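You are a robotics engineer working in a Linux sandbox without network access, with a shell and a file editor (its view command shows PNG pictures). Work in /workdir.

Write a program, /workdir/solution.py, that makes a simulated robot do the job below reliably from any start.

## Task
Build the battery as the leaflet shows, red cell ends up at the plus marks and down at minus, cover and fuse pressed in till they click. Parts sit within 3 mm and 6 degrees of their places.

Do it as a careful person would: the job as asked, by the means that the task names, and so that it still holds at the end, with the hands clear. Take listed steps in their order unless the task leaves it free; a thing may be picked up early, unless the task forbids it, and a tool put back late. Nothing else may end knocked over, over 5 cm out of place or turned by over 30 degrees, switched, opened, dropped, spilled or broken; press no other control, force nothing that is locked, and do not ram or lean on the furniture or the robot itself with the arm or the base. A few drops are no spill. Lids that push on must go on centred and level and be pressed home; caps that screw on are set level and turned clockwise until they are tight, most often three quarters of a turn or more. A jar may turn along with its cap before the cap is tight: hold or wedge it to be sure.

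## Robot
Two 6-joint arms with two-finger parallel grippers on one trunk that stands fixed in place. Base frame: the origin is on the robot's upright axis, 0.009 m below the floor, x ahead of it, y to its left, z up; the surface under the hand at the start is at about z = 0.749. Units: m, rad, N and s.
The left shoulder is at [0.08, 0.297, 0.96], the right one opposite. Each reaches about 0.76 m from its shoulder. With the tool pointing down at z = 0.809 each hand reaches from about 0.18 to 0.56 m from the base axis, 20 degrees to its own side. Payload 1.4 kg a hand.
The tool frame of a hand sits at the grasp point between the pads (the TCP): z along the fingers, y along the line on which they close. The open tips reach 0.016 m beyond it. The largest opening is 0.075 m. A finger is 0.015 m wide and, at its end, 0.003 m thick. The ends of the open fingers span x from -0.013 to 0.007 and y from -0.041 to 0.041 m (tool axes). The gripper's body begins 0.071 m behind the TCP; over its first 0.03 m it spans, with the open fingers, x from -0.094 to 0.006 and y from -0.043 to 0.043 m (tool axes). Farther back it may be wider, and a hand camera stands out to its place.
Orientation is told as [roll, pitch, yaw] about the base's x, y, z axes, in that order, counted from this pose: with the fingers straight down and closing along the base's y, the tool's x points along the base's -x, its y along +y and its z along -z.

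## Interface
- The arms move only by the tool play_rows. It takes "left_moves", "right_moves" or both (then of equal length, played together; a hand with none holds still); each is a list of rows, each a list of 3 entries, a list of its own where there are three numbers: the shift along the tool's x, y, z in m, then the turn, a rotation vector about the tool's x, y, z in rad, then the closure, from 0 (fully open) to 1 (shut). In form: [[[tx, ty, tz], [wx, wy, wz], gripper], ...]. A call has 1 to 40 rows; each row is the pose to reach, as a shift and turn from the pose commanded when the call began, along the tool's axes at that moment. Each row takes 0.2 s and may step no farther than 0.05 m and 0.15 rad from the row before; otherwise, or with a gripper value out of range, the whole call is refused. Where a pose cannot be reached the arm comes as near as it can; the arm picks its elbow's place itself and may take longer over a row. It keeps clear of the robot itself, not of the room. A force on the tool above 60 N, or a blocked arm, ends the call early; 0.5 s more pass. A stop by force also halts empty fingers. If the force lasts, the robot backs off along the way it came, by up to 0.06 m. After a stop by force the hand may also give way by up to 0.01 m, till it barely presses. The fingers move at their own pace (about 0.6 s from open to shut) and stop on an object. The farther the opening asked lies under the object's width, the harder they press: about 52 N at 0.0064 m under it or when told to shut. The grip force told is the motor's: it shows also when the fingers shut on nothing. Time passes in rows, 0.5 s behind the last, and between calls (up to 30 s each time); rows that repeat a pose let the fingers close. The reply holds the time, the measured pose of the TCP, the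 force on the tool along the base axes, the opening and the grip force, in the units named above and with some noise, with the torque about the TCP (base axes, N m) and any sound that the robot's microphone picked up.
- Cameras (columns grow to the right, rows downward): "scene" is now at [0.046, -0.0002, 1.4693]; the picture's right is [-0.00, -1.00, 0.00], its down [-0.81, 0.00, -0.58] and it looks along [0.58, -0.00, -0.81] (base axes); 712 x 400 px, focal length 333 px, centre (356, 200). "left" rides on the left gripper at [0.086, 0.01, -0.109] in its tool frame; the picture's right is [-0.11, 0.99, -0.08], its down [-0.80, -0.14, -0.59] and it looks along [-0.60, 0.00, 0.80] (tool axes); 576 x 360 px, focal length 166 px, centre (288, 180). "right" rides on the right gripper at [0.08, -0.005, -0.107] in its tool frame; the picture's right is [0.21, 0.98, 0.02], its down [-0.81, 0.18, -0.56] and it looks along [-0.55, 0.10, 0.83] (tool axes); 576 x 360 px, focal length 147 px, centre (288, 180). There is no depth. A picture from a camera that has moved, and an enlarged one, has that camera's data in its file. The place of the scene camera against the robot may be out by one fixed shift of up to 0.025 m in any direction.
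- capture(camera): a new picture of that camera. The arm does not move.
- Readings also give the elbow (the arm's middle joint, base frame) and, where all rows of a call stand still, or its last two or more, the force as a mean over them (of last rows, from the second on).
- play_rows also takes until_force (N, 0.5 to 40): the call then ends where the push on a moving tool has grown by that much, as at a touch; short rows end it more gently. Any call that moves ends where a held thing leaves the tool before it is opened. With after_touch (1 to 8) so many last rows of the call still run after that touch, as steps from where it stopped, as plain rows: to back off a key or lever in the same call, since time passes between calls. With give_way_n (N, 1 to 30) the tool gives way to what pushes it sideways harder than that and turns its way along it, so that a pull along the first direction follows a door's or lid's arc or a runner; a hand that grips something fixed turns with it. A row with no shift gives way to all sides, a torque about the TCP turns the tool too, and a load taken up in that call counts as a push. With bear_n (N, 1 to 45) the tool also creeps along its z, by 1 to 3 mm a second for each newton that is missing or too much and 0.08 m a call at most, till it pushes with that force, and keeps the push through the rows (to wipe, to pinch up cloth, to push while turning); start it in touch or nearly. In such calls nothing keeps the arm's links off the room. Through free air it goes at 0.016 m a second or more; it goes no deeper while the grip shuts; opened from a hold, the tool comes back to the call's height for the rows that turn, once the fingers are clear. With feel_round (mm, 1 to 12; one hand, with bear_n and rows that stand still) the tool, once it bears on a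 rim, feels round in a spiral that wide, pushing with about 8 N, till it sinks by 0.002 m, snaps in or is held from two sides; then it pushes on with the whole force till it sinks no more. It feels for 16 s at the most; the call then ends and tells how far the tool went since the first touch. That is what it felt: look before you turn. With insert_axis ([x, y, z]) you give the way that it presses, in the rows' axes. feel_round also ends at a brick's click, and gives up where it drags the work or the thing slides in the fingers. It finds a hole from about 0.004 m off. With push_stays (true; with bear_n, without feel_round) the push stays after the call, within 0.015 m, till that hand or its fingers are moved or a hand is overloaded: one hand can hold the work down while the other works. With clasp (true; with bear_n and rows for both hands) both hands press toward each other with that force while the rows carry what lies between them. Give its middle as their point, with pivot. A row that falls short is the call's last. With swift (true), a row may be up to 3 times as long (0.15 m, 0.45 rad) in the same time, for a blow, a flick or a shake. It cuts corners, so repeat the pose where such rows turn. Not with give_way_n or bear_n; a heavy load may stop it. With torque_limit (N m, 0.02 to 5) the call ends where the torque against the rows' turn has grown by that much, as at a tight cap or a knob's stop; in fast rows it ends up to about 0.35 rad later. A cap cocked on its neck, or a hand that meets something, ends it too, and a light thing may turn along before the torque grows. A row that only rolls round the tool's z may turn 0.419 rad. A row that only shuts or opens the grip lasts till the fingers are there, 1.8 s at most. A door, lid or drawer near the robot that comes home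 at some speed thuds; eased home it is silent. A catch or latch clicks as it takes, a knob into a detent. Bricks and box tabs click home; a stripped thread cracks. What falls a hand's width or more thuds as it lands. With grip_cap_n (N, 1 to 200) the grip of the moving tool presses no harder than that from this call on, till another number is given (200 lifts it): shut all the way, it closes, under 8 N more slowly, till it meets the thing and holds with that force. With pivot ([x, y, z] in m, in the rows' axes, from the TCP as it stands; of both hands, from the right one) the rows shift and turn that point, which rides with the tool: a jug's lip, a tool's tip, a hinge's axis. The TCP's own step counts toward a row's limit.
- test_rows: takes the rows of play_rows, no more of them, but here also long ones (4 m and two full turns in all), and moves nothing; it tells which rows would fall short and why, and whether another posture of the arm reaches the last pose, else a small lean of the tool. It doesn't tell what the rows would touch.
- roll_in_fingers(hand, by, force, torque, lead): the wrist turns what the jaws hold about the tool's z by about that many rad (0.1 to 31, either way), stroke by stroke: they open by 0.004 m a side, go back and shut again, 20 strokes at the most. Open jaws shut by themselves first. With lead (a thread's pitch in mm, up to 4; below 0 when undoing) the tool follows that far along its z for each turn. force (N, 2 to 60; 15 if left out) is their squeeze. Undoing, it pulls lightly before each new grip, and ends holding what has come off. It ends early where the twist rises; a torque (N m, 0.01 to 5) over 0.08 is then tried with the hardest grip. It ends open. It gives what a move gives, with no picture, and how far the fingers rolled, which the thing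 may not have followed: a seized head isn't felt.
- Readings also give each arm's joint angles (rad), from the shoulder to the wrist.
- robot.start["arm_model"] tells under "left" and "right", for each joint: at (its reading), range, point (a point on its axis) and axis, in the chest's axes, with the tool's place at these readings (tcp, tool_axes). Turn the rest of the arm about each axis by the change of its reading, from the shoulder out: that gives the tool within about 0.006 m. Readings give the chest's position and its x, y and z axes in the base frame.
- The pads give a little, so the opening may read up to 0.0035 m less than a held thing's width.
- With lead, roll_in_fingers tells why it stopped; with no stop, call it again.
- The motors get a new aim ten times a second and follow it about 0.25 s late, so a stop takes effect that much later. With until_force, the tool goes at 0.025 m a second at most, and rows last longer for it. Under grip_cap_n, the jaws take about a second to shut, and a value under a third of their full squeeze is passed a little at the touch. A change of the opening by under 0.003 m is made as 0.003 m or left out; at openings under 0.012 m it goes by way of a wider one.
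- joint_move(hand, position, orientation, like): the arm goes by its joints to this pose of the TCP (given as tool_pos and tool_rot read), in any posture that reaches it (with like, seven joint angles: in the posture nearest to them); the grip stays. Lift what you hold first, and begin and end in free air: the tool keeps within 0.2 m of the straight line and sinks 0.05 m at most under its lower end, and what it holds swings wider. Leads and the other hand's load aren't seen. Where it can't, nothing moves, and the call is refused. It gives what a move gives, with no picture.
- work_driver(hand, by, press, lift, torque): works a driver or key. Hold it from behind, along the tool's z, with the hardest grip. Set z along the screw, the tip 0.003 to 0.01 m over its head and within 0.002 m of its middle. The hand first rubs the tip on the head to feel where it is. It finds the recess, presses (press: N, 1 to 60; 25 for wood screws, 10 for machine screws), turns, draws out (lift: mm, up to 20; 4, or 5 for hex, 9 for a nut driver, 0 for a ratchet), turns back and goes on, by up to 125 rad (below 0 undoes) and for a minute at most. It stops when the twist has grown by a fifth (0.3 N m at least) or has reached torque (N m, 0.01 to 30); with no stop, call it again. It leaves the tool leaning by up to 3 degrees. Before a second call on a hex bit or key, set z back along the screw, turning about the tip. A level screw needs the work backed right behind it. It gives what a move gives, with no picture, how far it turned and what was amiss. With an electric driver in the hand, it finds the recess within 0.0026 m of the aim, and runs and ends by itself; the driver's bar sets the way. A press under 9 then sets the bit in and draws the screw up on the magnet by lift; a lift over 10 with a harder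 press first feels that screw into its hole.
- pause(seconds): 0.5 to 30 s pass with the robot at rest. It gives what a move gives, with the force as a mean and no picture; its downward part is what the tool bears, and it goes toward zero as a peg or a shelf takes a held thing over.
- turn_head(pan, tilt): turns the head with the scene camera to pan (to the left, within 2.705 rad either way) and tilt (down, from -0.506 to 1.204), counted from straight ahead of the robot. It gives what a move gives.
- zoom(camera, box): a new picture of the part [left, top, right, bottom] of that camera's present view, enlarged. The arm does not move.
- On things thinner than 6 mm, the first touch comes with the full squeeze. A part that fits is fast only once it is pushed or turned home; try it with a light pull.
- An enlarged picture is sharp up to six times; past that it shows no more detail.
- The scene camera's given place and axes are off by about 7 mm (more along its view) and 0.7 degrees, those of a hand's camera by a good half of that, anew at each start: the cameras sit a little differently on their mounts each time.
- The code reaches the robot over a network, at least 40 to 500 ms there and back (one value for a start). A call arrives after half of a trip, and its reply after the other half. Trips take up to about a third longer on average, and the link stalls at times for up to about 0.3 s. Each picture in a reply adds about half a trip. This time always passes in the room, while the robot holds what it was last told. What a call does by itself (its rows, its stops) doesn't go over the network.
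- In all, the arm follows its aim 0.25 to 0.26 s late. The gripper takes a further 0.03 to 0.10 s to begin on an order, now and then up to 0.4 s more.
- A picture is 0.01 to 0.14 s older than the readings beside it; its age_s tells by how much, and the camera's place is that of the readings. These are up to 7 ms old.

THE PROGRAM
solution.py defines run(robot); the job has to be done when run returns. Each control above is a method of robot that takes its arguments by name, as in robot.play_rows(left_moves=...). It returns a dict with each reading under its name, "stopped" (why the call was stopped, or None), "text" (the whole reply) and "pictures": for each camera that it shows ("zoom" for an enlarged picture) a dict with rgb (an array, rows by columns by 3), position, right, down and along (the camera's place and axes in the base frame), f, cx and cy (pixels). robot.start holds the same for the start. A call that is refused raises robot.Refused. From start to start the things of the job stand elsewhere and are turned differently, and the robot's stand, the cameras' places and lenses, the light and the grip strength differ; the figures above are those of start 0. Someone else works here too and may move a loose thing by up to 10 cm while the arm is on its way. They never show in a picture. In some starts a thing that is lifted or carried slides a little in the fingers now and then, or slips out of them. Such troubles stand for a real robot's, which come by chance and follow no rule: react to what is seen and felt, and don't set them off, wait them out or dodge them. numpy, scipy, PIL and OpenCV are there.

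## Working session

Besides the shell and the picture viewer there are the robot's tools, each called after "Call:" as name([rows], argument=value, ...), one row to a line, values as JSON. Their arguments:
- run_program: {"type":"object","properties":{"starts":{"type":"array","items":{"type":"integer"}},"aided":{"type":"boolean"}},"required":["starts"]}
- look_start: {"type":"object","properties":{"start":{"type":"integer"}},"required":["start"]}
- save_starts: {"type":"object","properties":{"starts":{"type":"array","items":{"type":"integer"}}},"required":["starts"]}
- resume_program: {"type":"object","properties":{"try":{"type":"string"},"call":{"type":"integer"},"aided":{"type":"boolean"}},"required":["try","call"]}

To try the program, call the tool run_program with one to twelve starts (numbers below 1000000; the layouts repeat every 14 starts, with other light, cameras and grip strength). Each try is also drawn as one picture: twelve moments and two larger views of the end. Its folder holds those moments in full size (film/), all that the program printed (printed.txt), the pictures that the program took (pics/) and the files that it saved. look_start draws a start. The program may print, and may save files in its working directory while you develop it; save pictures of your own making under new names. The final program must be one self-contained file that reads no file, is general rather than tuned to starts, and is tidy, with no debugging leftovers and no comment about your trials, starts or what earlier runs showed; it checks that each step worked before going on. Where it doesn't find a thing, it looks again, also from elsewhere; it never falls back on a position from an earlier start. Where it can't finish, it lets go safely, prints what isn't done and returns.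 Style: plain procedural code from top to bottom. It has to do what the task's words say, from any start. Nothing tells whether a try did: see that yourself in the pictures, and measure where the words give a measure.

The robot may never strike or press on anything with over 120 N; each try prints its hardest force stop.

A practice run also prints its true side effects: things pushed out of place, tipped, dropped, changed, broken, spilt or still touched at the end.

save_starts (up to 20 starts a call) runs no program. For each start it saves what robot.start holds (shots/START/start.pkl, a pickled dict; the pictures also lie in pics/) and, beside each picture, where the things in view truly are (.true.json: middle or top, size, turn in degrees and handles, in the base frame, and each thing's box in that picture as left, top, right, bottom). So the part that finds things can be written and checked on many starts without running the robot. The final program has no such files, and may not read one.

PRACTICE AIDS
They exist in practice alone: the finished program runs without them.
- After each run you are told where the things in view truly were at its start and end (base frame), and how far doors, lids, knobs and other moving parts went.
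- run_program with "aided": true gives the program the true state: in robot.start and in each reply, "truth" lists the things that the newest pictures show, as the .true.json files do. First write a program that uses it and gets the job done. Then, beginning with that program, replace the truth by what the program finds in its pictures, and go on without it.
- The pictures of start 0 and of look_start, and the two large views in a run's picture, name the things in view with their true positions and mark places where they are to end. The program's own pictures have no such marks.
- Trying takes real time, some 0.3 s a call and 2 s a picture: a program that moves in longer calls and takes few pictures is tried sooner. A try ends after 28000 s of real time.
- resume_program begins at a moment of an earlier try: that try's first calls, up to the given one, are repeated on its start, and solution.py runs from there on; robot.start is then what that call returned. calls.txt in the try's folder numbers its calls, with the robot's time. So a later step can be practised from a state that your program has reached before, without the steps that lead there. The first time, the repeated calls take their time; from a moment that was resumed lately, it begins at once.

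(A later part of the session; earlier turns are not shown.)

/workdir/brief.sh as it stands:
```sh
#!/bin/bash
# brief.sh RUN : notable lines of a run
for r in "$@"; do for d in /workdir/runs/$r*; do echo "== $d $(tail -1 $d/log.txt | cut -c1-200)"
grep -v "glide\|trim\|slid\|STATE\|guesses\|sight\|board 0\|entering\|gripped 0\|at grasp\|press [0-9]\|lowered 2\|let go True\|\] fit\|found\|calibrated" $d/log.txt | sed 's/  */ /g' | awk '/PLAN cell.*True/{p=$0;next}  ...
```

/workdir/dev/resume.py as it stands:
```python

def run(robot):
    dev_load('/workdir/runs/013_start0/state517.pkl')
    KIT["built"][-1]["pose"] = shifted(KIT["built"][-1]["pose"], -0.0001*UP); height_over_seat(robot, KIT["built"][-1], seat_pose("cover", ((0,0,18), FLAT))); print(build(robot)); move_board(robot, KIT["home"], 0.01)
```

Call:
run_program(starts=[102,99,106,111])

```text
start 102: the program ran to its end; ended at 1433 s after 659 calls; force stops 0; side effects: none; picture: runs/029_start102/film.png
truly, at the start (base frame, m): battery cell middle [0.441, 0.034, 0.783], turned -91.0 degrees; battery cell middle [0.442, 0.149, 0.783], turned 138.0 degrees; battery cell middle [0.426, 0.224, 0.783], turned -42.0 degrees; battery cell middle [0.456, 0.266, 0.783], turned 61.0 degrees; battery cell middle [0.488, 0.039, 0.783], turned 176.0 degrees; battery cell middle [0.487, 0.177, 0.783], turned 145.0 degrees; battery cell middle [0.466, 0.214, 0.783], turned -11.0 degrees; battery cell middle [0.537, 0.102, 0.783], turned 132.0 degrees; battery cell middle [0.535, 0.154, 0.783], turned -78.0 degrees; battery cell middle [0.532, 0.205, 0.783], turned 164.0 degrees; cell spacer middle [0.538, -0.198, 0.767], turned 84.0 degrees; contact board middle [0.623, -0.186,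 0.764], turned 102.0 degrees; battery cover middle [0.648, 0.176, 0.777], turned 11.0 degrees; blade fuse middle [0.414, -0.186, 0.747], turned -90.0 degrees; folded blue t-shirt middle [0.549, -0.474, 0.789], turned -87.0 degrees; folded blue t-shirt middle [0.55, -0.473, 0.768], turned -86.0 degrees
truly, at the end (base frame, m): battery cell middle [0.55, 0.034, 0.787], turned -73.0 degrees; battery cell middle [0.572, 0.035, 0.788], turned 156.0 degrees; battery cell middle [0.553, -0.034, 0.788], turned -54.0 degrees; battery cell middle [0.552, -0.011, 0.788], turned 35.0 degrees; battery cell middle [0.551, 0.012, 0.788], turned 134.0 degrees; battery cell middle [0.554, -0.056, 0.788], turned -23.0 degrees; battery cell middle [0.577, -0.055, 0.788], turned -121.0 degrees; battery cell middle [0.573, 0.013, 0.788], turned 138.0 degrees; cell spacer middle [0.563, -0.01, 0.823], turned 93.0 degrees; contact board middle [0.563, -0.011, 0.83], turned -87.0 degrees; battery cover middle [0.647, 0.171, 0.777], turned 11.0 degrees; blade fuse middle [0.477, -0.261, 0.76], turned -87.0 degrees; blue t-shirt middle [0.515, 0.491, 0.769], its own corners (two of the hem, then the upper outer ends) [[0.438, 0.481, 0.739], [0.509, 0.494, 0.739], [0.57, 0.392, 0.739], [0.458, 0.564, 0.739]], the middle of its top edge [0.601, 0.471, 0.743], 20% lying open; folded blue t-shirt middle [0.549, -0.474, 0.789], turned -87.0 degrees; folded blue t-shirt middle [0.55, -0.473, 0.768], turned -86.0 degrees; folded blue t-shirt middle [0.554, -0.48, 0.747], turned -89.0 degrees
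real s 1893 cpu 451

start 99: the program ran to its end; ended at 1151 s after 717 calls; force stops 0; side effects: none; picture: runs/029_start99/film.png
truly, at the start (base frame, m): battery cell middle [0.453, 0.036, 0.781], turned -130.0 degrees; battery cell middle [0.449, 0.084, 0.781], turned 88.0 degrees; battery cell middle [0.431, 0.15, 0.781], turned 85.0 degrees; battery cell middle [0.441, 0.204, 0.781], turned 71.0 degrees; battery cell middle [0.484, -0.001, 0.781], turned -34.0 degrees; battery cell middle [0.492, 0.089, 0.781], turned -61.0 degrees; battery cell middle [0.485, 0.159, 0.781], turned 67.0 degrees; battery cell middle [0.53, 0.022, 0.781], turned -160.0 degrees; battery cell middle [0.534, 0.092, 0.781], turned 65.0 degrees; battery cell middle [0.53, 0.139, 0.781], turned 161.0 degrees; cell spacer middle [0.565, -0.222, 0.766], turned -85.0 degrees; contact board middle [0.658, -0.231, 0.761], turned -59.0 degrees; battery cover middle [0.626, 0.078, 0.775], turned 94.0 degrees; blade fuse middle [0.459, -0.202, 0.752], turned -109.0 degrees; blue t-shirt middle [0.495, 0.44, 0.77], its own corners (two of the hem, then the upper outer ends) [[0.419, 0.425, 0.74], [0.49, 0.442, 0.74], [0.555, 0.344, 0.74], [0.435, 0.51, 0.74]], the middle of its top edge [0.582, 0.424, 0.744], 20% lying open; battery base middle [0.568, -0.049, 0.762], turned -85.0 degrees
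truly, at the end (base frame, m): battery cell middle [0.582, -0.074, 0.785], turned -141.0 degrees; battery cell middle [0.557, -0.034, 0.785], turned 64.0 degrees; battery cell middle [0.561, -0.076, 0.785], turned 60.0 degrees; battery cell middle [0.563, -0.097, 0.785], turned -61.0 degrees; battery cell middle [0.578, -0.032, 0.785], turned -45.0 degrees; battery cell middle [0.559, -0.055, 0.785], turned 35.0 degrees; battery cell middle [0.576, -0.011, 0.785], turned -117.0 degrees; battery cell middle [0.555, -0.013, 0.785], turned 129.0 degrees; cell spacer middle [0.57, -0.054, 0.817], turned -85.0 degrees; contact board middle [0.569, -0.054, 0.824], turned 95.0 degrees; battery cover middle [0.57, -0.054, 0.804], turned 95.0 degrees; blade fuse middle [0.57, -0.055, 0.844], turned 95.0 degrees; blue t-shirt middle [0.495, 0.44, 0.77], its own corners (two of the hem, then the upper outer ends) [[0.419, 0.425, 0.74], [0.49, 0.442, 0.74], [0.555, 0.344, 0.74], [0.435, 0.51, 0.74]], the middle of its top edge [0.582, 0.424, 0.744], 20% lying open; folded blue t-shirt middle [0.576, -0.523, 0.79], turned -85.0 degrees; folded blue t-shirt middle [0.577, -0.522, 0.769], turned -83.0 degrees; folded blue t-shirt middle [0.581, -0.529, 0.748], turned -86.0 degrees
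real s 1657 cpu 89

start 106: the program ran to its end; ended at 1068 s after 719 calls; force stops 0; side effects: none; picture: runs/029_start106/film.png
truly, at the start (base frame, m): battery cell middle [0.38, -0.011, 0.781], turned -148.0 degrees; battery cell middle [0.403, 0.114, 0.781], turned 99.0 degrees; battery cell middle [0.404, 0.191, 0.781], turned 1.0 degrees; battery cell middle [0.41, 0.253, 0.781], turned -31.0 degrees; battery cell middle [0.465, -0.003, 0.781], turned 34.0 degrees; battery cell middle [0.446, 0.163, 0.781], turned 95.0 degrees; battery cell middle [0.45, 0.217, 0.781], turned -68.0 degrees; battery cell middle [0.495, 0.061, 0.781], turned -156.0 degrees; battery cell middle [0.496, 0.113, 0.781], turned 176.0 degrees; battery cell middle [0.486, 0.185, 0.781], turned 111.0 degrees; cell spacer middle [0.508, -0.229, 0.765], turned 90.0 degrees; contact board middle [0.597, -0.231, 0.761], turned 85.0 degrees; battery cover middle [0.599, 0.188, 0.775], turned 177.0 degrees; blade fuse middle [0.383, -0.293, 0.75], turned -67.0 degrees; folded blue t-shirt middle [0.475, -0.514, 0.787], turned -91.0 degrees; folded blue t-shirt middle [0.476, -0.514, 0.766], turned -89.0 degrees
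truly, at the end (base frame, m): battery cell middle [0.532, -0.031, 0.785], turned -165.0 degrees; battery cell middle [0.532, -0.008, 0.785], turned 127.0 degrees; battery cell middle [0.508, -0.075, 0.785], turned -87.0 degrees; battery cell middle [0.508, -0.098, 0.785], turned -46.0 degrees; battery cell middle [0.531, -0.076, 0.785], turned -12.0 degrees; battery cell middle [0.509, -0.03, 0.785], turned 79.0 degrees; battery cell middle [0.508, -0.052, 0.785], turned -102.0 degrees; battery cell middle [0.509, -0.007, 0.785], turned 96.0 degrees; cell spacer middle [0.52, -0.053, 0.82], turned 89.0 degrees; contact board middle [0.52, -0.053, 0.827], turned 89.0 degrees; battery cover middle [0.52, -0.053, 0.806], turned 89.0 degrees; blade fuse middle [0.52, -0.053, 0.849], turned 87.0 degrees; folded blue t-shirt middle [0.475, -0.514, 0.787], turned -91.0 degrees; folded blue t-shirt middle [0.476, -0.514, 0.766], turned -89.0 degrees; blue t-shirt middle [0.495, 0.451, 0.766], its own corners (two of the hem, then the upper outer ends) [[0.417, 0.445, 0.736], [0.49, 0.454, 0.736], [0.545, 0.349, 0.736], [0.442, 0.527, 0.736]], the middle of its top edge [0.58, 0.426, 0.74], 20% lying open; folded blue t-shirt middle [0.48, -0.521, 0.745], turned -92.0 degrees
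real s 1484 cpu 92

start 111: the program ran to its end; ended at 1305 s after 738 calls; force stops 0; side effects: none; picture: runs/029_start111/film.png
truly, at the start (base frame, m): battery cell middle [0.35, 0.043, 0.755], turned -100.0 degrees; battery cell middle [0.43, 0.094, 0.791], turned 126.0 degrees; battery cell middle [0.446, 0.163, 0.791], turned -47.0 degrees; battery cell middle [0.482, 0.246, 0.791], turned 4.0 degrees; battery cell middle [0.444, 0.037, 0.791], turned 35.0 degrees; battery cell middle [0.49, 0.137, 0.791], turned 61.0 degrees; battery cell middle [0.492, 0.187, 0.791], turned 105.0 degrees; battery cell middle [0.52, 0.036, 0.791], turned -6.0 degrees; battery cell middle [0.534, 0.11, 0.791], turned -148.0 degrees; battery cell middle [0.536, 0.16, 0.791], turned 3.0 degrees; cell spacer middle [0.523, -0.197, 0.774], turned 70.0 degrees; contact board middle [0.615, -0.225, 0.772], turned 88.0 degrees; battery cover middle [0.626, 0.14, 0.785], turned 4.0 degrees; blade fuse middle [0.437, -0.257, 0.761], turned -73.0 degrees; battery base middle [0.551, -0.042, 0.772], turned -92.0 degrees; blue t-shirt middle [0.541, 0.452, 0.778], its own corners (two of the hem, then the upper outer ends) [[0.463, 0.448, 0.748], [0.536, 0.455, 0.748], [0.588, 0.349, 0.747], [0.49, 0.529, 0.747]], the middle of its top edge [0.625, 0.425, 0.752], 20% lying open
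truly, at the end (base frame, m): battery cell middle [0.539, -0.096, 0.795], turned 26.0 degrees; battery cell middle [0.565, -0.008, 0.795], turned 140.0 degrees; battery cell middle [0.54, -0.074, 0.795], turned -63.0 degrees; battery cell middle [0.541, -0.052, 0.795], turned -29.0 degrees; battery cell middle [0.565, -0.03, 0.795], turned 32.0 degrees; battery cell middle [0.561, -0.097, 0.795], turned -1.0 degrees; battery cell middle [0.562, -0.075, 0.795], turned 76.0 degrees; battery cell middle [0.563, -0.053, 0.795], turned 19.0 degrees; battery cell middle [0.543, -0.007, 0.795], turned 15.0 degrees; cell spacer middle [0.552, -0.052, 0.83], turned 87.0 degrees; contact board middle [0.552, -0.053, 0.836], turned 87.0 degrees; battery cover middle [0.552, -0.052, 0.815], turned -92.0 degrees; blade fuse middle [0.552, -0.052, 0.857], turned 85.0 degrees; folded blue t-shirt middle [0.498, -0.513, 0.798], turned -92.0 degrees; folded blue t-shirt middle [0.499, -0.512, 0.777], turned -91.0 degrees; folded blue t-shirt middle [0.502, -0.519, 0.756], turned -93.0 degrees
real s 1754 cpu 110
```

```bash
cd /workdir && ./brief.sh 029
```

```text
== /workdir/runs/029_start102 [659] Not done: 1 x cover to be built in; 1 x fuse to be built in.
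[48] PLAN fuse right 4.2 False 0 31 0.016 [-153. -168. 7.] [ -95. -240. 19.]
[96] BOARD [2.3 2.9 0. ] [ 0. 0. -0.3]
[124] lost cover [ 88. 176. 26.]
[163] PLAN cell left 2.2 True 0 14 0.018 [-72. 46. 32.] [ 11. -22. 37.]
[189] lowered 1 [ 0.6 -0.7 -21. ] 0
[190] lowered 0 [ -0.2 -1.7 -18.7] 0
[190] The cell did not go in.
[253] PLAN cell left 2.9 True 0 35 0.018 [-22. 105. 32.] [11. -0. 37.]
[282] lowered 1 [-0.3 0.3 -7.6] 0
[283] lowered 0 [-0.3 -0.3 -7. ] 0
[465] PLAN cell left 3.5 True 0.013 23 0.018 [-124. 228. 32.] [-11. -22. 37.]
[491] lowered 1 [ -2.2 1.5 -20. ] 0.013
[492] lowered 0 [ -2. -1. -15.7] 0.013
[504] PLAN spacer right 3.0 True 0 2 0.048 [ -32. -186. 5.] [ 0. 0. 61.]
[531] SEATED spacer [-0.5 -0.2 0.4] 0.1
[536] PLAN contact board right 3.2 True 0 9 0.016 [ 53. -179. 1.] [ 0. 0. 72.]
[564] SEATED contact board [-0.9 -0.5 0.1] 1.8
[588] lost cover [ 421. -529. 15.]
[609] lost cover [ 425. -524. 15.]
[630] lost cover [ 427. -524. 15.]
[659] BOARD [-2.3 -5.1 0. ] [0. 0. 0.5]
[659] Not done: 1 x cover to be built in; 1 x fuse to be built in.
== /workdir/runs/029_start106 [719] The battery is built.
[73] BOARD [1.1 2.3 0. ] [ 0. 0. -0.2]
[199] PLAN cell left 2.6 True 0 34 0.018 [-22. 155. 32.] [11. -0. 37.]
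[228] lowered 1 [-0.1 0.7 -4.2] 0
[229] lowered 0 [ 0.5 0.6 -3.5] 0
[392] PLAN cell left 3.5 True 0.013 24 0.018 [-112. 230. 32.] [-11. -22. 37.]
[400] TEXT stopped in row 8 (left hand): the held thing left the tool; the commanded pose is now the measured one
[400] A move was stopped: stopped in row 8 (left hand): the held thing left the tool; the commanded pose is now the measured one
[402] The cell was not gripped.
[442] PLAN spacer right 3.0 True 0 2 0.048 [ -6. -176. 6.] [ 0. 0. 61.]
[471] SEATED spacer [0.1 0.3 0.4] 0.2
[474] PLAN contact board right 2.8 True 0 9 0.016 [ 84. -179. 3.] [ 0. 0. 72.]
[502] SEATED contact board [-0.3 0.2 0.1] 1.6
[505] PLAN cover left 12.9 False 0 29 0.071 [ 74. 190. 26.] [-100. -127. 26.]
[528] PLAN cover right 6.1 True 0 22 0.027 [ -94. -127. 27.] [ 0. 0. 18.]
[563] SEATED cover [-0.2 0.4 1.3] 0.2
[584] TEXT heard: snap
[586] pressed 55 1 -1.0
[593] SEATED cover [-0.4 0.3 0.2] 0.3
[596] PLAN fuse right 8.7 False 0 13 0.019 [-118. -236. 2.] [ -96. -104. 2.]
[616] PLAN fuse right 5.8 True 0.003 1 0.019 [ -98. -104. 2.] [-0. 0. 89.]
[653] TEXT right hand out of reach, approached as far as the arm can: row 7 (row 7: the arm would meet the robot's body; short by 
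[653] A move was stopped: out of reach
[656] TEXT right hand out of reach, approached as far as the arm can: row 4 (row 4: the arm would meet the robot's body; short by 
[656] A move was stopped: out of reach
[662] wedged True [-0. 1.1 6.1] [ 2.3 0.4 -0.4]
[670] SEATED fuse [-0.1 0.8 5.1] 1.6
[685] TEXT heard: snap
[687] pressed 55 1 -1.0
[694] SEATED fuse [-0.4 0.4 0.6] 1.3
[719] BOARD [ 2.9 -5.8 0. ] [ 0. 0. -0.1]
[719] The battery is built.
== /workdir/runs/029_start111 [738] The battery is built.
[48] PLAN cell left 3.0 False 0 42 0.018 [-202. 83. -3.] [-103. -30. 9.]
[95] BOARD [0.7 3. 0. ] [ 0. 0. -0.3]
[356] PLAN cell left 7.7 False 0 41 0.018 [-101. -31. 9.] [-103. -30. 9.]
[471] PLAN spacer right 2.9 True 0 2 0.047 [ -22. -150. 5.] [ 0. 0. 61.]
[497] SEATED spacer [-0. 0.3 0.3] 0.2
[500] PLAN contact board right 2.7 True 0 9 0.016 [ 73. -176. 3.] [ 0. 0. 72.]
[528] SEATED contact board [-0.5 0.1 -0. ] 1.7
[531] PLAN cover right 8.9 False 0 15 0.026 [ 63. 227. 26.] [-100. -92. 0.]
[554] PLAN cover right 2.7 True 0 3 0.053 [-99. -93. -0.] [ 0. 0. 18.]
[582] SEATED cover [-0.4 0.1 1.2] 0.3
[591] TEXT heard: snap
[593] pressed 25 1 -1.0
[600] SEATED cover [-0.8 0.4 0. ] 0.3
[603] PLAN fuse right 12.1 False 0 16 0.019 [ -96. -211. 2.] [ -95. -253. 2.]
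[610] The fuse was not gripped.
[617] PLAN fuse right 12.3 False 0 17 0.019 [ -92. -209. 2.] [-101. -251. 2.]
[638] PLAN fuse right 5.6 True 0.003 1 0.019 [-106. -252. 2.] [-0. 0. 89.]
[670] TEXT right hand out of reach, approached as far as the arm can: row 8 (row 8: the arm would meet the robot's body; short by 
[670] A move was stopped: out of reach
[673] TEXT right hand out of reach, approached as far as the arm can: row 4 (row 4: the arm would meet the robot's body; short by 
[673] A move was stopped: out of reach
[679] wedged True [-0. 0.9 6. ] [ 2.3 1.2 -0.7]
[687] SEATED fuse [-0.1 0.6 4.9] 1.8
[701] TEXT heard: snap
[703] pressed 55 1 -1.0
[710] SEATED fuse [-0.2 0.5 0.4] 1.3
[738] BOARD [ 1.7 -6.7 -0. ] [ 0. 0. -0.5]
[738] The battery is built.
== /workdir/runs/029_start99 [717] The battery is built.
[75] BOARD [1. 2.5 0. ] [ 0. 0. -0.2]
[418] PLAN spacer right 3.3 True 0 2 0.045 [ -18. -177. 4.] [ 0. 0. 62.]
[445] SEATED spacer [-0.8 -0. 0.4] 0.1
[448] PLAN contact board right 2.8 True 0 9 0.015 [ 80. -195. 1.] [ 0. 0. 72.]
[480] SEATED contact board [-1.1 -0.3 0.1] 1.7
[483] PLAN cover left 11.1 False 0 25 0.025 [ 34. 134. 26.] [ 58. 155. 26.]
[508] PLAN cover left 6.4 True 0 20 0.025 [ 56. 157. 26.] [ 0. 0. 18.]
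[542] SEATED cover [-0.1 0.1 1.6] 0.2
[556] TEXT heard: snap
[558] pressed 55 1 -1.0
[565] SEATED cover [-0.3 0.5 0.3] 0.2
[568] PLAN fuse right 8.5 False 0 13 0.018 [-120. -149. 2.] [-106. -81. 2.]
[590] PLAN fuse right 5.5 True 0.003 0 0.018 [-108. -81. 2.] [-0. 1. 89.]
[616] TEXT right hand out of reach, approached as far as the arm can: row 7 (row 7: the arm would meet the robot's body; short by 
[616] A move was stopped: out of reach
[619] TEXT right hand out of reach, approached as far as the arm can: row 4 (row 4: the arm would meet the robot's body; short by 
[619] A move was stopped: out of reach
[625] wedged True [-0.3 0.1 5.8] [ 1.4 4.3 -2.5]
[633] SEATED fuse [-0.7 -0.7 5.6] 23.2
[645] TEXT heard: snap
[645] pressed 25 1 -1.0
[652] SEATED fuse [-0.3 -0.8 0.6] 0.7
[697] BOARD [-30.6 58. 0. ] [ 0. 0. -4.2]
[717] BOARD [0.9 0.1 0. ] [0. 0. 0.]
[717] The battery is built.
```

```bash
cd /workdir && wc -l src/*.py && cat build.sh brief.sh lg.sh res.sh
```

```text
  192 src/1_geometry.py
  194 src/2_motion.py
  185 src/3_vision.py
  217 src/4_calib.py
  172 src/5_shapes.py
  294 src/6_find.py
  193 src/7_plan.py
  346 src/8_handle.py
  217 src/9_job.py
 2010 total
#!/bin/bash
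# build.sh [extra files]: dev build with logger;  build.sh final: clean build
cd /workdir
cat src/*.py > dev/sol.py
if [ "$1" = final ]; then grep -v '# DEV$' dev/sol.py > solution.py; else cat dev/sol.py "$@" dev/logger.py > solution.py; fi
python3 -m py_compile solution.py
#!/bin/bash
# brief.sh RUN : notable lines of a run
for r in "$@"; do for d in /workdir/runs/$r*; do echo "== $d $(tail -1 $d/log.txt | cut -c1-200)"
grep -v "glide\|trim\|slid\|STATE\|guesses\|sight\|board 0\|entering\|gripped 0\|at grasp\|press [0-9]\|lowered 2\|let go True\|\] fit\|found\|calibrated" $d/log.txt | sed 's/  */ /g' | awk '/PLAN cell.*True/{p=$0;next} /SEATED cell/{n++; p=""; next} {if(p)print p; p=""; print}' | cut -c1-130; done; done
#!/bin/bash
# lg.sh RUN from to [exclude regex]
awk -F'[][]' -v a=$2 -v b=$3 '$2>=a && $2<=b' /workdir/runs/$1/log.txt | grep -v "${4:-glide\|trim}" | sed 's/  */ /g' | cut -c1-170
#!/bin/bash
# res.sh RUN CALL 'python statements'
cat > /workdir/dev/resume.py <<F

def run(robot):
    dev_load('/workdir/runs/$1/state$(printf %03d $2).pkl')
    $3
F
/workdir/build.sh /workdir/dev/resume.py
```

```bash
cd /workdir && cat src/6_find.py
```

```text
# ---------------------------------------------------------------- finding and measuring the parts

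FLAT, ON_SIDE, ON_END, UPSIDE_DOWN = np.eye(3), ry(np.pi / 2), rx(np.pi / 2), ry(np.pi)
FACES = {"cell": [FLAT, UPSIDE_DOWN, ON_SIDE], "spacer": [FLAT], "contact board": [FLAT],
         "cover": [FLAT, ON_SIDE, ON_END], "fuse": [ON_SIDE, UPSIDE_DOWN, FLAT, ON_END]}
ON_RAILS = ("spacer", "contact board")
SEARCH = {"cell": (4, 2.0, 26), "spacer": (14, 2.0, 32), "contact board": (20, 2.2, 42), "cover": (18, 3.0, 48),
          "fuse": (4, 1.0, 7)}    # the size of the patch of colour, and the step and span of the search around it
SEARCH_ORDER = [("spacer", 2), ("contact board", 2), ("cell", 8), ("cover", 8), ("spacer", 10), ("contact board", 10),
                ("fuse", 12)]    # with the number of places to try
LYING = (0.003, 0.003, 0.0003, 0.01, 0.01, 0.08)    # how far a part may be from where it is thought to be
PROPPED = (0.004, 0.004, 0.003, 0.06, 0.06, 0.08)
STANDING_PROUD = (0.0007, 0.0007, 0.006, 0.02, 0.02, 0.015)
ASKEW = (0.004, 0.004, 0.004, 0.15, 0.15, 0.15)
IN_FINGERS = (0.003, 0.0006, 0.003, 0.015, 0.08, 0.015)
HEAD_SWAY = np.array([0.0005] * 3 + [0.001] * 3)
JOINT_SWAY = np.array([0.003, 0.003, 0.004, 0.006, 0.006, 0.006])


def screens(view, parts):
    return fixtures(sunk=1.5) + solids_of(parts) + [solid for hand in ARM for solid in arm_solids(hand, view["camera"])]


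def visible_outline(view, part):
    outline = part_outline(part, within(part["pose"], view["pose"][0]))
    return outline, ~hidden(view["pose"][0], at(part["pose"], outline[:, :3]), screens(view, others(part) + [part]))


def visible_marks(view, part=None):
    """The outlines by which a camera is set right: the board's landmarks, and the spacer or cover once it is on."""
    eye = view["pose"][0]
    outline = np.vstack([placed(landmarks(view), KIT["board"])]
                        + [placed(part_outline(top, within(top["pose"], eye)), top["pose"]) for top in built("cover") or built("spacer")])
    return outline, ~hidden(eye, outline[:, :3], screens(view, others(part) + [part] * bool(part)))


def fit_part(views, part, spread, reaches=(6, 4, 3, 2), slack=False, holder=None):
    """Fits the part's pose to the pictures; pose and spread are in the base frame, or in that of the hand that holds it.

    With slack, the cameras are set right as well. Gives the pose, the corrections of the arms' joints, and the
    numbers of the part's outline points that were met and missed. The holder's own camera doesn't judge the distance.
    """
    pieces = []
    for k, view in enumerate(views):
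        pieces += [(k, True, *visible_outline(view, part))] + ([(k, False, *visible_marks(view, part))] if slack else [])
    grip = holder and compose(invert(true_pose(holder)), part["pose"])

    def model(x):
        pose, moved, farther = nudged(part["pose"], x), list(views), np.zeros((len(views), 3))
        for k, y in enumerate(x[7:].reshape(-1, 6)):
            camera = views[k]["camera"]
            if camera == "scene":
                moved[k] = dict(views[k], pose=nudged(views[k]["pose"], y))
                continue
            tool = true_pose(camera, views[k]["q"] + y)
            moved[k] = dict(views[k], pose=hand_camera(camera, tool))
            if camera == holder:
                pose = compose(tool, compose((x[:3], turn(x[3:6])), grip))
                farther[k] = x[6] * unit(middle_of(part) - views[k]["pose"][0])
        return [(moved[k], placed(outline, shifted(pose, farther[k])) if own else outline, seen) for k, own, outline, seen in pieces]

    sways = [HEAD_SWAY if view["camera"] == "scene" else JOINT_SWAY for view in views if slack]
    x, _, shown, hits = fit_edges(model, np.concatenate([spread, [0.01], *sways]), reaches)
    own = np.concatenate([np.full(len(outline), own) for _, own, outline, _ in pieces])
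    pose = compose((x[:3], turn(x[3:6])), grip) if holder else nudged(part["pose"], x)
    corrections = {view["camera"]: y for view, y in zip(views, x[7:].reshape(-1, 6)) if view["camera"] in ARM}
    return pose, corrections, (hits & own).sum(), (shown & own & ~hits).sum()


def likeness(colours, kind):
    """How much these colours are like that of this kind of part."""
    r, g, b = np.moveaxis(colours + 12, -1, 0)
    if kind == "cell":
        return np.minimum((g - r) / (g + r), 0.5) * (b - r > 0.4 * (g - r)) * (b - r < 1.45 * (g - r))
    if kind == "cover":
        return -np.log(np.clip(colours.max(-1), 40, 150))
    if kind == "contact board":
        return np.maximum((g - np.maximum(r, b)) / (g + b), -0.03)
    return (r - g) / (r + g) if kind == "spacer" else (b - g) / (b + g + 60)


def usual_likeness(view, solid, kind):
    """The likeness of the colour that prevails where the solid is seen."""
    colours = view["image"][covered(view, [solid], 0)]
    return np.percentile(likeness(colours[::1 + len(colours) // 2000], kind), 60) if len(colours) else 0.0


def covered(view, solids, margin):
    """The pixels that these solids take up."""
    mask = np.zeros(view["image"].shape[:2], np.uint8)
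    for solid in solids:
        cv2.fillConvexPoly(mask, cv2.convexHull(np.clip(project(view, solid), -9999, 9999).astype(np.int32)), 1)
    return cv2.dilate(mask, np.ones((2 * margin + 1,) * 2, np.uint8)) > 0


def likely_places(views, kind, size, height):
    """A grid at this height (mm) over board and table: its points, and how each stands out in the kind's colour."""
    u, v = np.meshgrid(np.arange(-300, 420, 2.0), np.arange(-540, 600, 2.0))
    points = at(KIT["board"], np.stack([u, v, 0 * u], -1))
    points[..., 2] = floor_height(points) + height * KIT["scale"]
    odds = np.where((np.abs(u) < 155) & (np.abs(v) < 315), 1.0, 0.6)
    values = []
    for view in views:
        blur = size * KIT["scale"] * view["f"] / norm(view["pose"][0] - KIT["board"][0])
        image = likeness(view["image"], kind)
        if kind == "fuse":
            image = np.maximum(image - float(usual_likeness(views[0], at(KIT["board"], BOARD), kind)), 0)
        else:
            image[covered(view, fixtures()[:2] * (kind != "cell") + solids_of(others(None)), 3)] = np.median(image)
        image = cv2.GaussianBlur(image, (0, 0), blur)
        window = np.ones((2 * int(4 * blur) + 1,) * 2, np.uint8)
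        background = cv2.morphologyEx(image, cv2.MORPH_OPEN, window)
        image -= 3 * cv2.dilate(background, window) if kind == "fuse" else background
        pixels = project(view, points)
        values.append(sample(image, pixels) * in_picture(view, pixels, 3 * blur))
    return points.reshape(-1, 3), (odds * np.max(values, 0)).ravel()


def try_poses(view, part, places, face, step):
    """The part in its likeliest poses with its middle at one of the places, on this face and turned any way."""
    middle = SOLIDS[part["kind"]][0].mean(0)
    eye, found = view["pose"][0], []
    turns = np.radians(np.arange(0, 360 if abs(face[2, 2]) < 0.5 else 5 if part["kind"] == "cell" else 180, 5))
    for R in [rz(angle) @ face for angle in turns]:
        pose = at((places.mean(0), R), -middle), R
        outline = placed(part_outline(dict(part, pose=pose), within(pose, eye)), pose)
        outline = outline[~hidden(eye, outline[:, :3], solids_of([dict(part, pose=pose)]))][::2]
        across = np.cross(outline[:, 3:6], unit(eye - pose[0]))
        across *= 0.7 * step * KIT["scale"] / (np.linalg.norm(across, axis=1, keepdims=True) + 1e-9)
        across = project(view, outline[:, :3] + across) - project(view, outline[:, :3])
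        pixels = project(view, outline[:, :3] + (places - places.mean(0))[:, None])
        scores = (contrast(view, outline, pixels, across) - 0.3).sum(1)
        found.append((scores.max(), shifted(pose, places[scores.argmax()] - places.mean(0))))
    poses = [pose for _, pose in sorted(found, key=lambda f: -f[0])]
    return [dict(part, pose=pose) for pose in poses[:3] + [pose for pose in poses if pose[1][:, 2] @ poses[0][1][:, 2] < -0.8][:1]]


def spread_of(part):
    return PROPPED if part["kind"] in ON_RAILS or part.get("propped") else LYING


def laid_flat(part):
    """The pose of the part lying squarely on what is under it."""
    kind, R, middle = part["kind"], part["pose"][1], middle_of(part)
    up = R[:, np.abs(R[2]).argmax()] if kind != "cell" or abs(R[2, 2]) > 0.7 else unit(UP - R[2, 2] * R[:, 2])
    R = turn(np.cross(up * np.sign(up[2]), UP)) @ R
    middle[2] = floor_height(middle, kind == "cell" and abs(R[2, 2]) > 0.7) + resting_height(kind, R) * KIT["scale"]
    return at((middle, R), -SOLIDS[kind][0].mean(0)), R


def has_its_colour(views, part):
    """Tells if the fuse is bluer than the board and all around it, or the cover darker than the board."""
    kind, middle = part["kind"], middle_of(part)
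    view, around = best_view(views, middle), middle + corners((-0.025, -0.025, 0), (0.025, 0.025, 0))
    own, board = usual_likeness(view, solids_of([part])[0], kind), usual_likeness(views[0], at(KIT["board"], BOARD), kind)
    part["excess"] = own - board  # DEV
    return own > max(board, usual_likeness(view, around, kind)) + 0.04 if kind == "fuse" else kind != "cover" or own > board + 0.15


def checked(views, part, sides=()):
    """The part with its pose refined from above and also scored from the side, or None if it is not there."""
    spread = spread_of(part)
    if spread is LYING:
        part["pose"] = laid_flat(part)
    pose, _, met, missed = fit_part([best_view(views, part["pose"][0])], part, spread, (5, 4, 3, 3))
    part["pose"] = pose
    if met < max(20, (4 if part["kind"] in ON_RAILS else 1.7) * missed) or not has_its_colour(views, part):
        return None
    if any(norm(middle_of(part) - middle_of(other)) < 0.012 for other in others(part) if other["kind"] == part["kind"]):
        return None
    sides = sorted((view for view in sides if in_picture(view, project(view, middle_of(part)))), key=lambda view: norm(view["pose"][0] - pose[0]))
    more = fit_part(sides[:1], part, spread, (9, 4, 3, 3))[2:] if sides and part["kind"] != "cell" else (0, 0)
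    part.update(met=met + more[0], missed=missed + more[1])
    return part


def resting_height(kind, R):
    """How high (mm) the middle of the part's main body is when it lies turned so."""
    heights = [(solid @ R.T)[:, 2] for solid in SOLIDS[kind]]
    return heights[0].mean() - np.concatenate(heights).min()


def best_view(views, point):
    return min(views, key=lambda view: np.abs(project(view, point) / view["image"].shape[1::-1] - 0.5).max())


def find_part(views, sides, kind, tries):
    """One more part of this kind than those that are known, or None."""
    size, step, span = SEARCH[kind]
    level = resting_height(kind, FACES[kind][0])
    points, values = likely_places(views, kind, size, level)
    u, v = np.meshgrid(*[np.arange(-span, span, step)] * 2)
    found = []
    for _ in range(tries):
        peak = points[values.argmax()]
        values[np.linalg.norm(points - peak, axis=1) < 1.3 * span * KIT["scale"]] = 0
        view = best_view(views, peak)
        for face in FACES[kind]:
            height = resting_height(kind, face) + (6 if kind in ON_RAILS else 0)
            places = on_level(view, project(view, peak), peak[2] + (height - level) * KIT["scale"])
            places = places + np.c_[u.ravel(), v.ravel(), 0 * u.ravel()] * KIT["scale"]
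            places[:, 2] = floor_height(places, kind == "cell" and face is not ON_SIDE) + height * KIT["scale"]
            found += [checked(views, part, sides) for part in try_poses(view, {"kind": kind}, places, face, step)]
            best = max(filter(None, found), key=lambda part: part["met"] - 2 * part["missed"], default=None)
            sure = best is not None and best["met"] > (2.5 if kind == "cell" else 4) * best["missed"]
            if sure and kind == "cell" and face is UPSIDE_DOWN:
                break
        if sure:
            break
    return best


def forget(part):
    for name in ("loose", "built"):
        KIT[name] = [other for other in KIT[name] if other is not part]


def missing(kind):
    return sum(part["kind"] == kind for part in others(None)) < (len(POCKETS) if kind == "cell" else 1)


def align_board(view):
    """Follows a small shift of the board in a picture from the head. Tells if its landmarks were met."""
    outline = landmarks(view)
    seen = visible_marks(view)[1][:len(outline)]
    x, _, shown, hits = fit_edges(lambda x: [(view, placed(outline, slid(KIT["board"], x)), seen)], (0.003, 0.003, 0.01), (10, 4, 3, 2))
    put_board(slid(KIT["board"], x))
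    return hits.sum() > 0.55 * shown.sum()


def correct_arm(view, correction):
    hand = view["camera"]
    ARM[hand]["local"] = ARM[hand]["local"] + correction
    view["pose"] = hand_camera(hand, true_pose(hand, view["q"]))


def align_hand(view, parts=()):
    """Sets a hand's camera right by what it sees of the board and of these parts, if that is enough."""
    pieces = [visible_marks(view)]
    for part in parts:
        outline, seen = visible_outline(view, part)
        pieces.append((placed(outline, part["pose"]), seen))
    hand, (outline, seen), fits = view["camera"], map(np.concatenate, zip(*pieces)), []
    if (seen & in_picture(view, project(view, outline[:, :3]))).sum() < 50:
        return
    for reach in (0.03, 0.1):
        x, _, shown, hits = fit_edges(lambda x: [(dict(view, pose=hand_camera(hand, true_pose(hand, view["q"] + x))), outline, seen)],
                                      2 * JOINT_SWAY, (np.clip(reach * view["f"], 9, 60), 7, 4, 3, 2))
        fits.append((hits.sum() * (1 - reach), x))
        if hits.sum() > 0.8 * shown.sum():
            break
    correct_arm(view, max(fits, key=lambda fit: fit[0])[1])


def survey(robot, wide):
    """Pictures from the head of the board and its surroundings, or, if wide, of all the table within reach."""
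    tiles = [(0, 0), (0, 215), (0, -215)] + wide * [(u, v) for u in (0, 250) for v in range(-430, 431, 215) if u or abs(v) > 215]
    views = [look(robot, "scene", at(KIT["board"], corners((u - 240, v - 150, 0), (u + 190, v + 150, 0)))) for u, v in tiles]
    return views if align_board(views[0]) else None


def side_views(robot):
    """Pictures of the board from the resting hands."""
    views = [look(robot, hand, at(KIT["board"], [(u, side * v, z) for u in (-120, 140) for v in (0, 270) for z in (0, 70)]))
             for hand, side in SIDE.items()]
    for view in views:
        align_hand(view)
    return views


def seek_missing(views, sides, searches=SEARCH_ORDER):
    for kind, tries in searches:
        while missing(kind):
            part = find_part(views, sides, kind, tries)
            if part is None:
                break
            KIT["loose"].append(part)
            print("found", kind, within(KIT["board"], middle_of(part)).round(), part["pose"][1][:, 2].round(2), part["met"], part["missed"], round(part["excess"], 2))  # DEV


def take_stock(robot, wide=False):
    """Brings the list of loose parts up to date: the known ones are checked, the missing ones sought."""
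    views = survey(robot, wide) or (find_board(robot) and survey(robot, wide))
    if not views:
        return False
    for part in list(KIT["loose"]):
        if checked(views, part) is None:
            print("lost", part["kind"], within(KIT["board"], middle_of(part)).round())  # DEV
            forget(part)
    if any(map(missing, SOLIDS)):
        seek_missing(views, side_views(robot) + KIT.pop("near_views", []))
    return True
```

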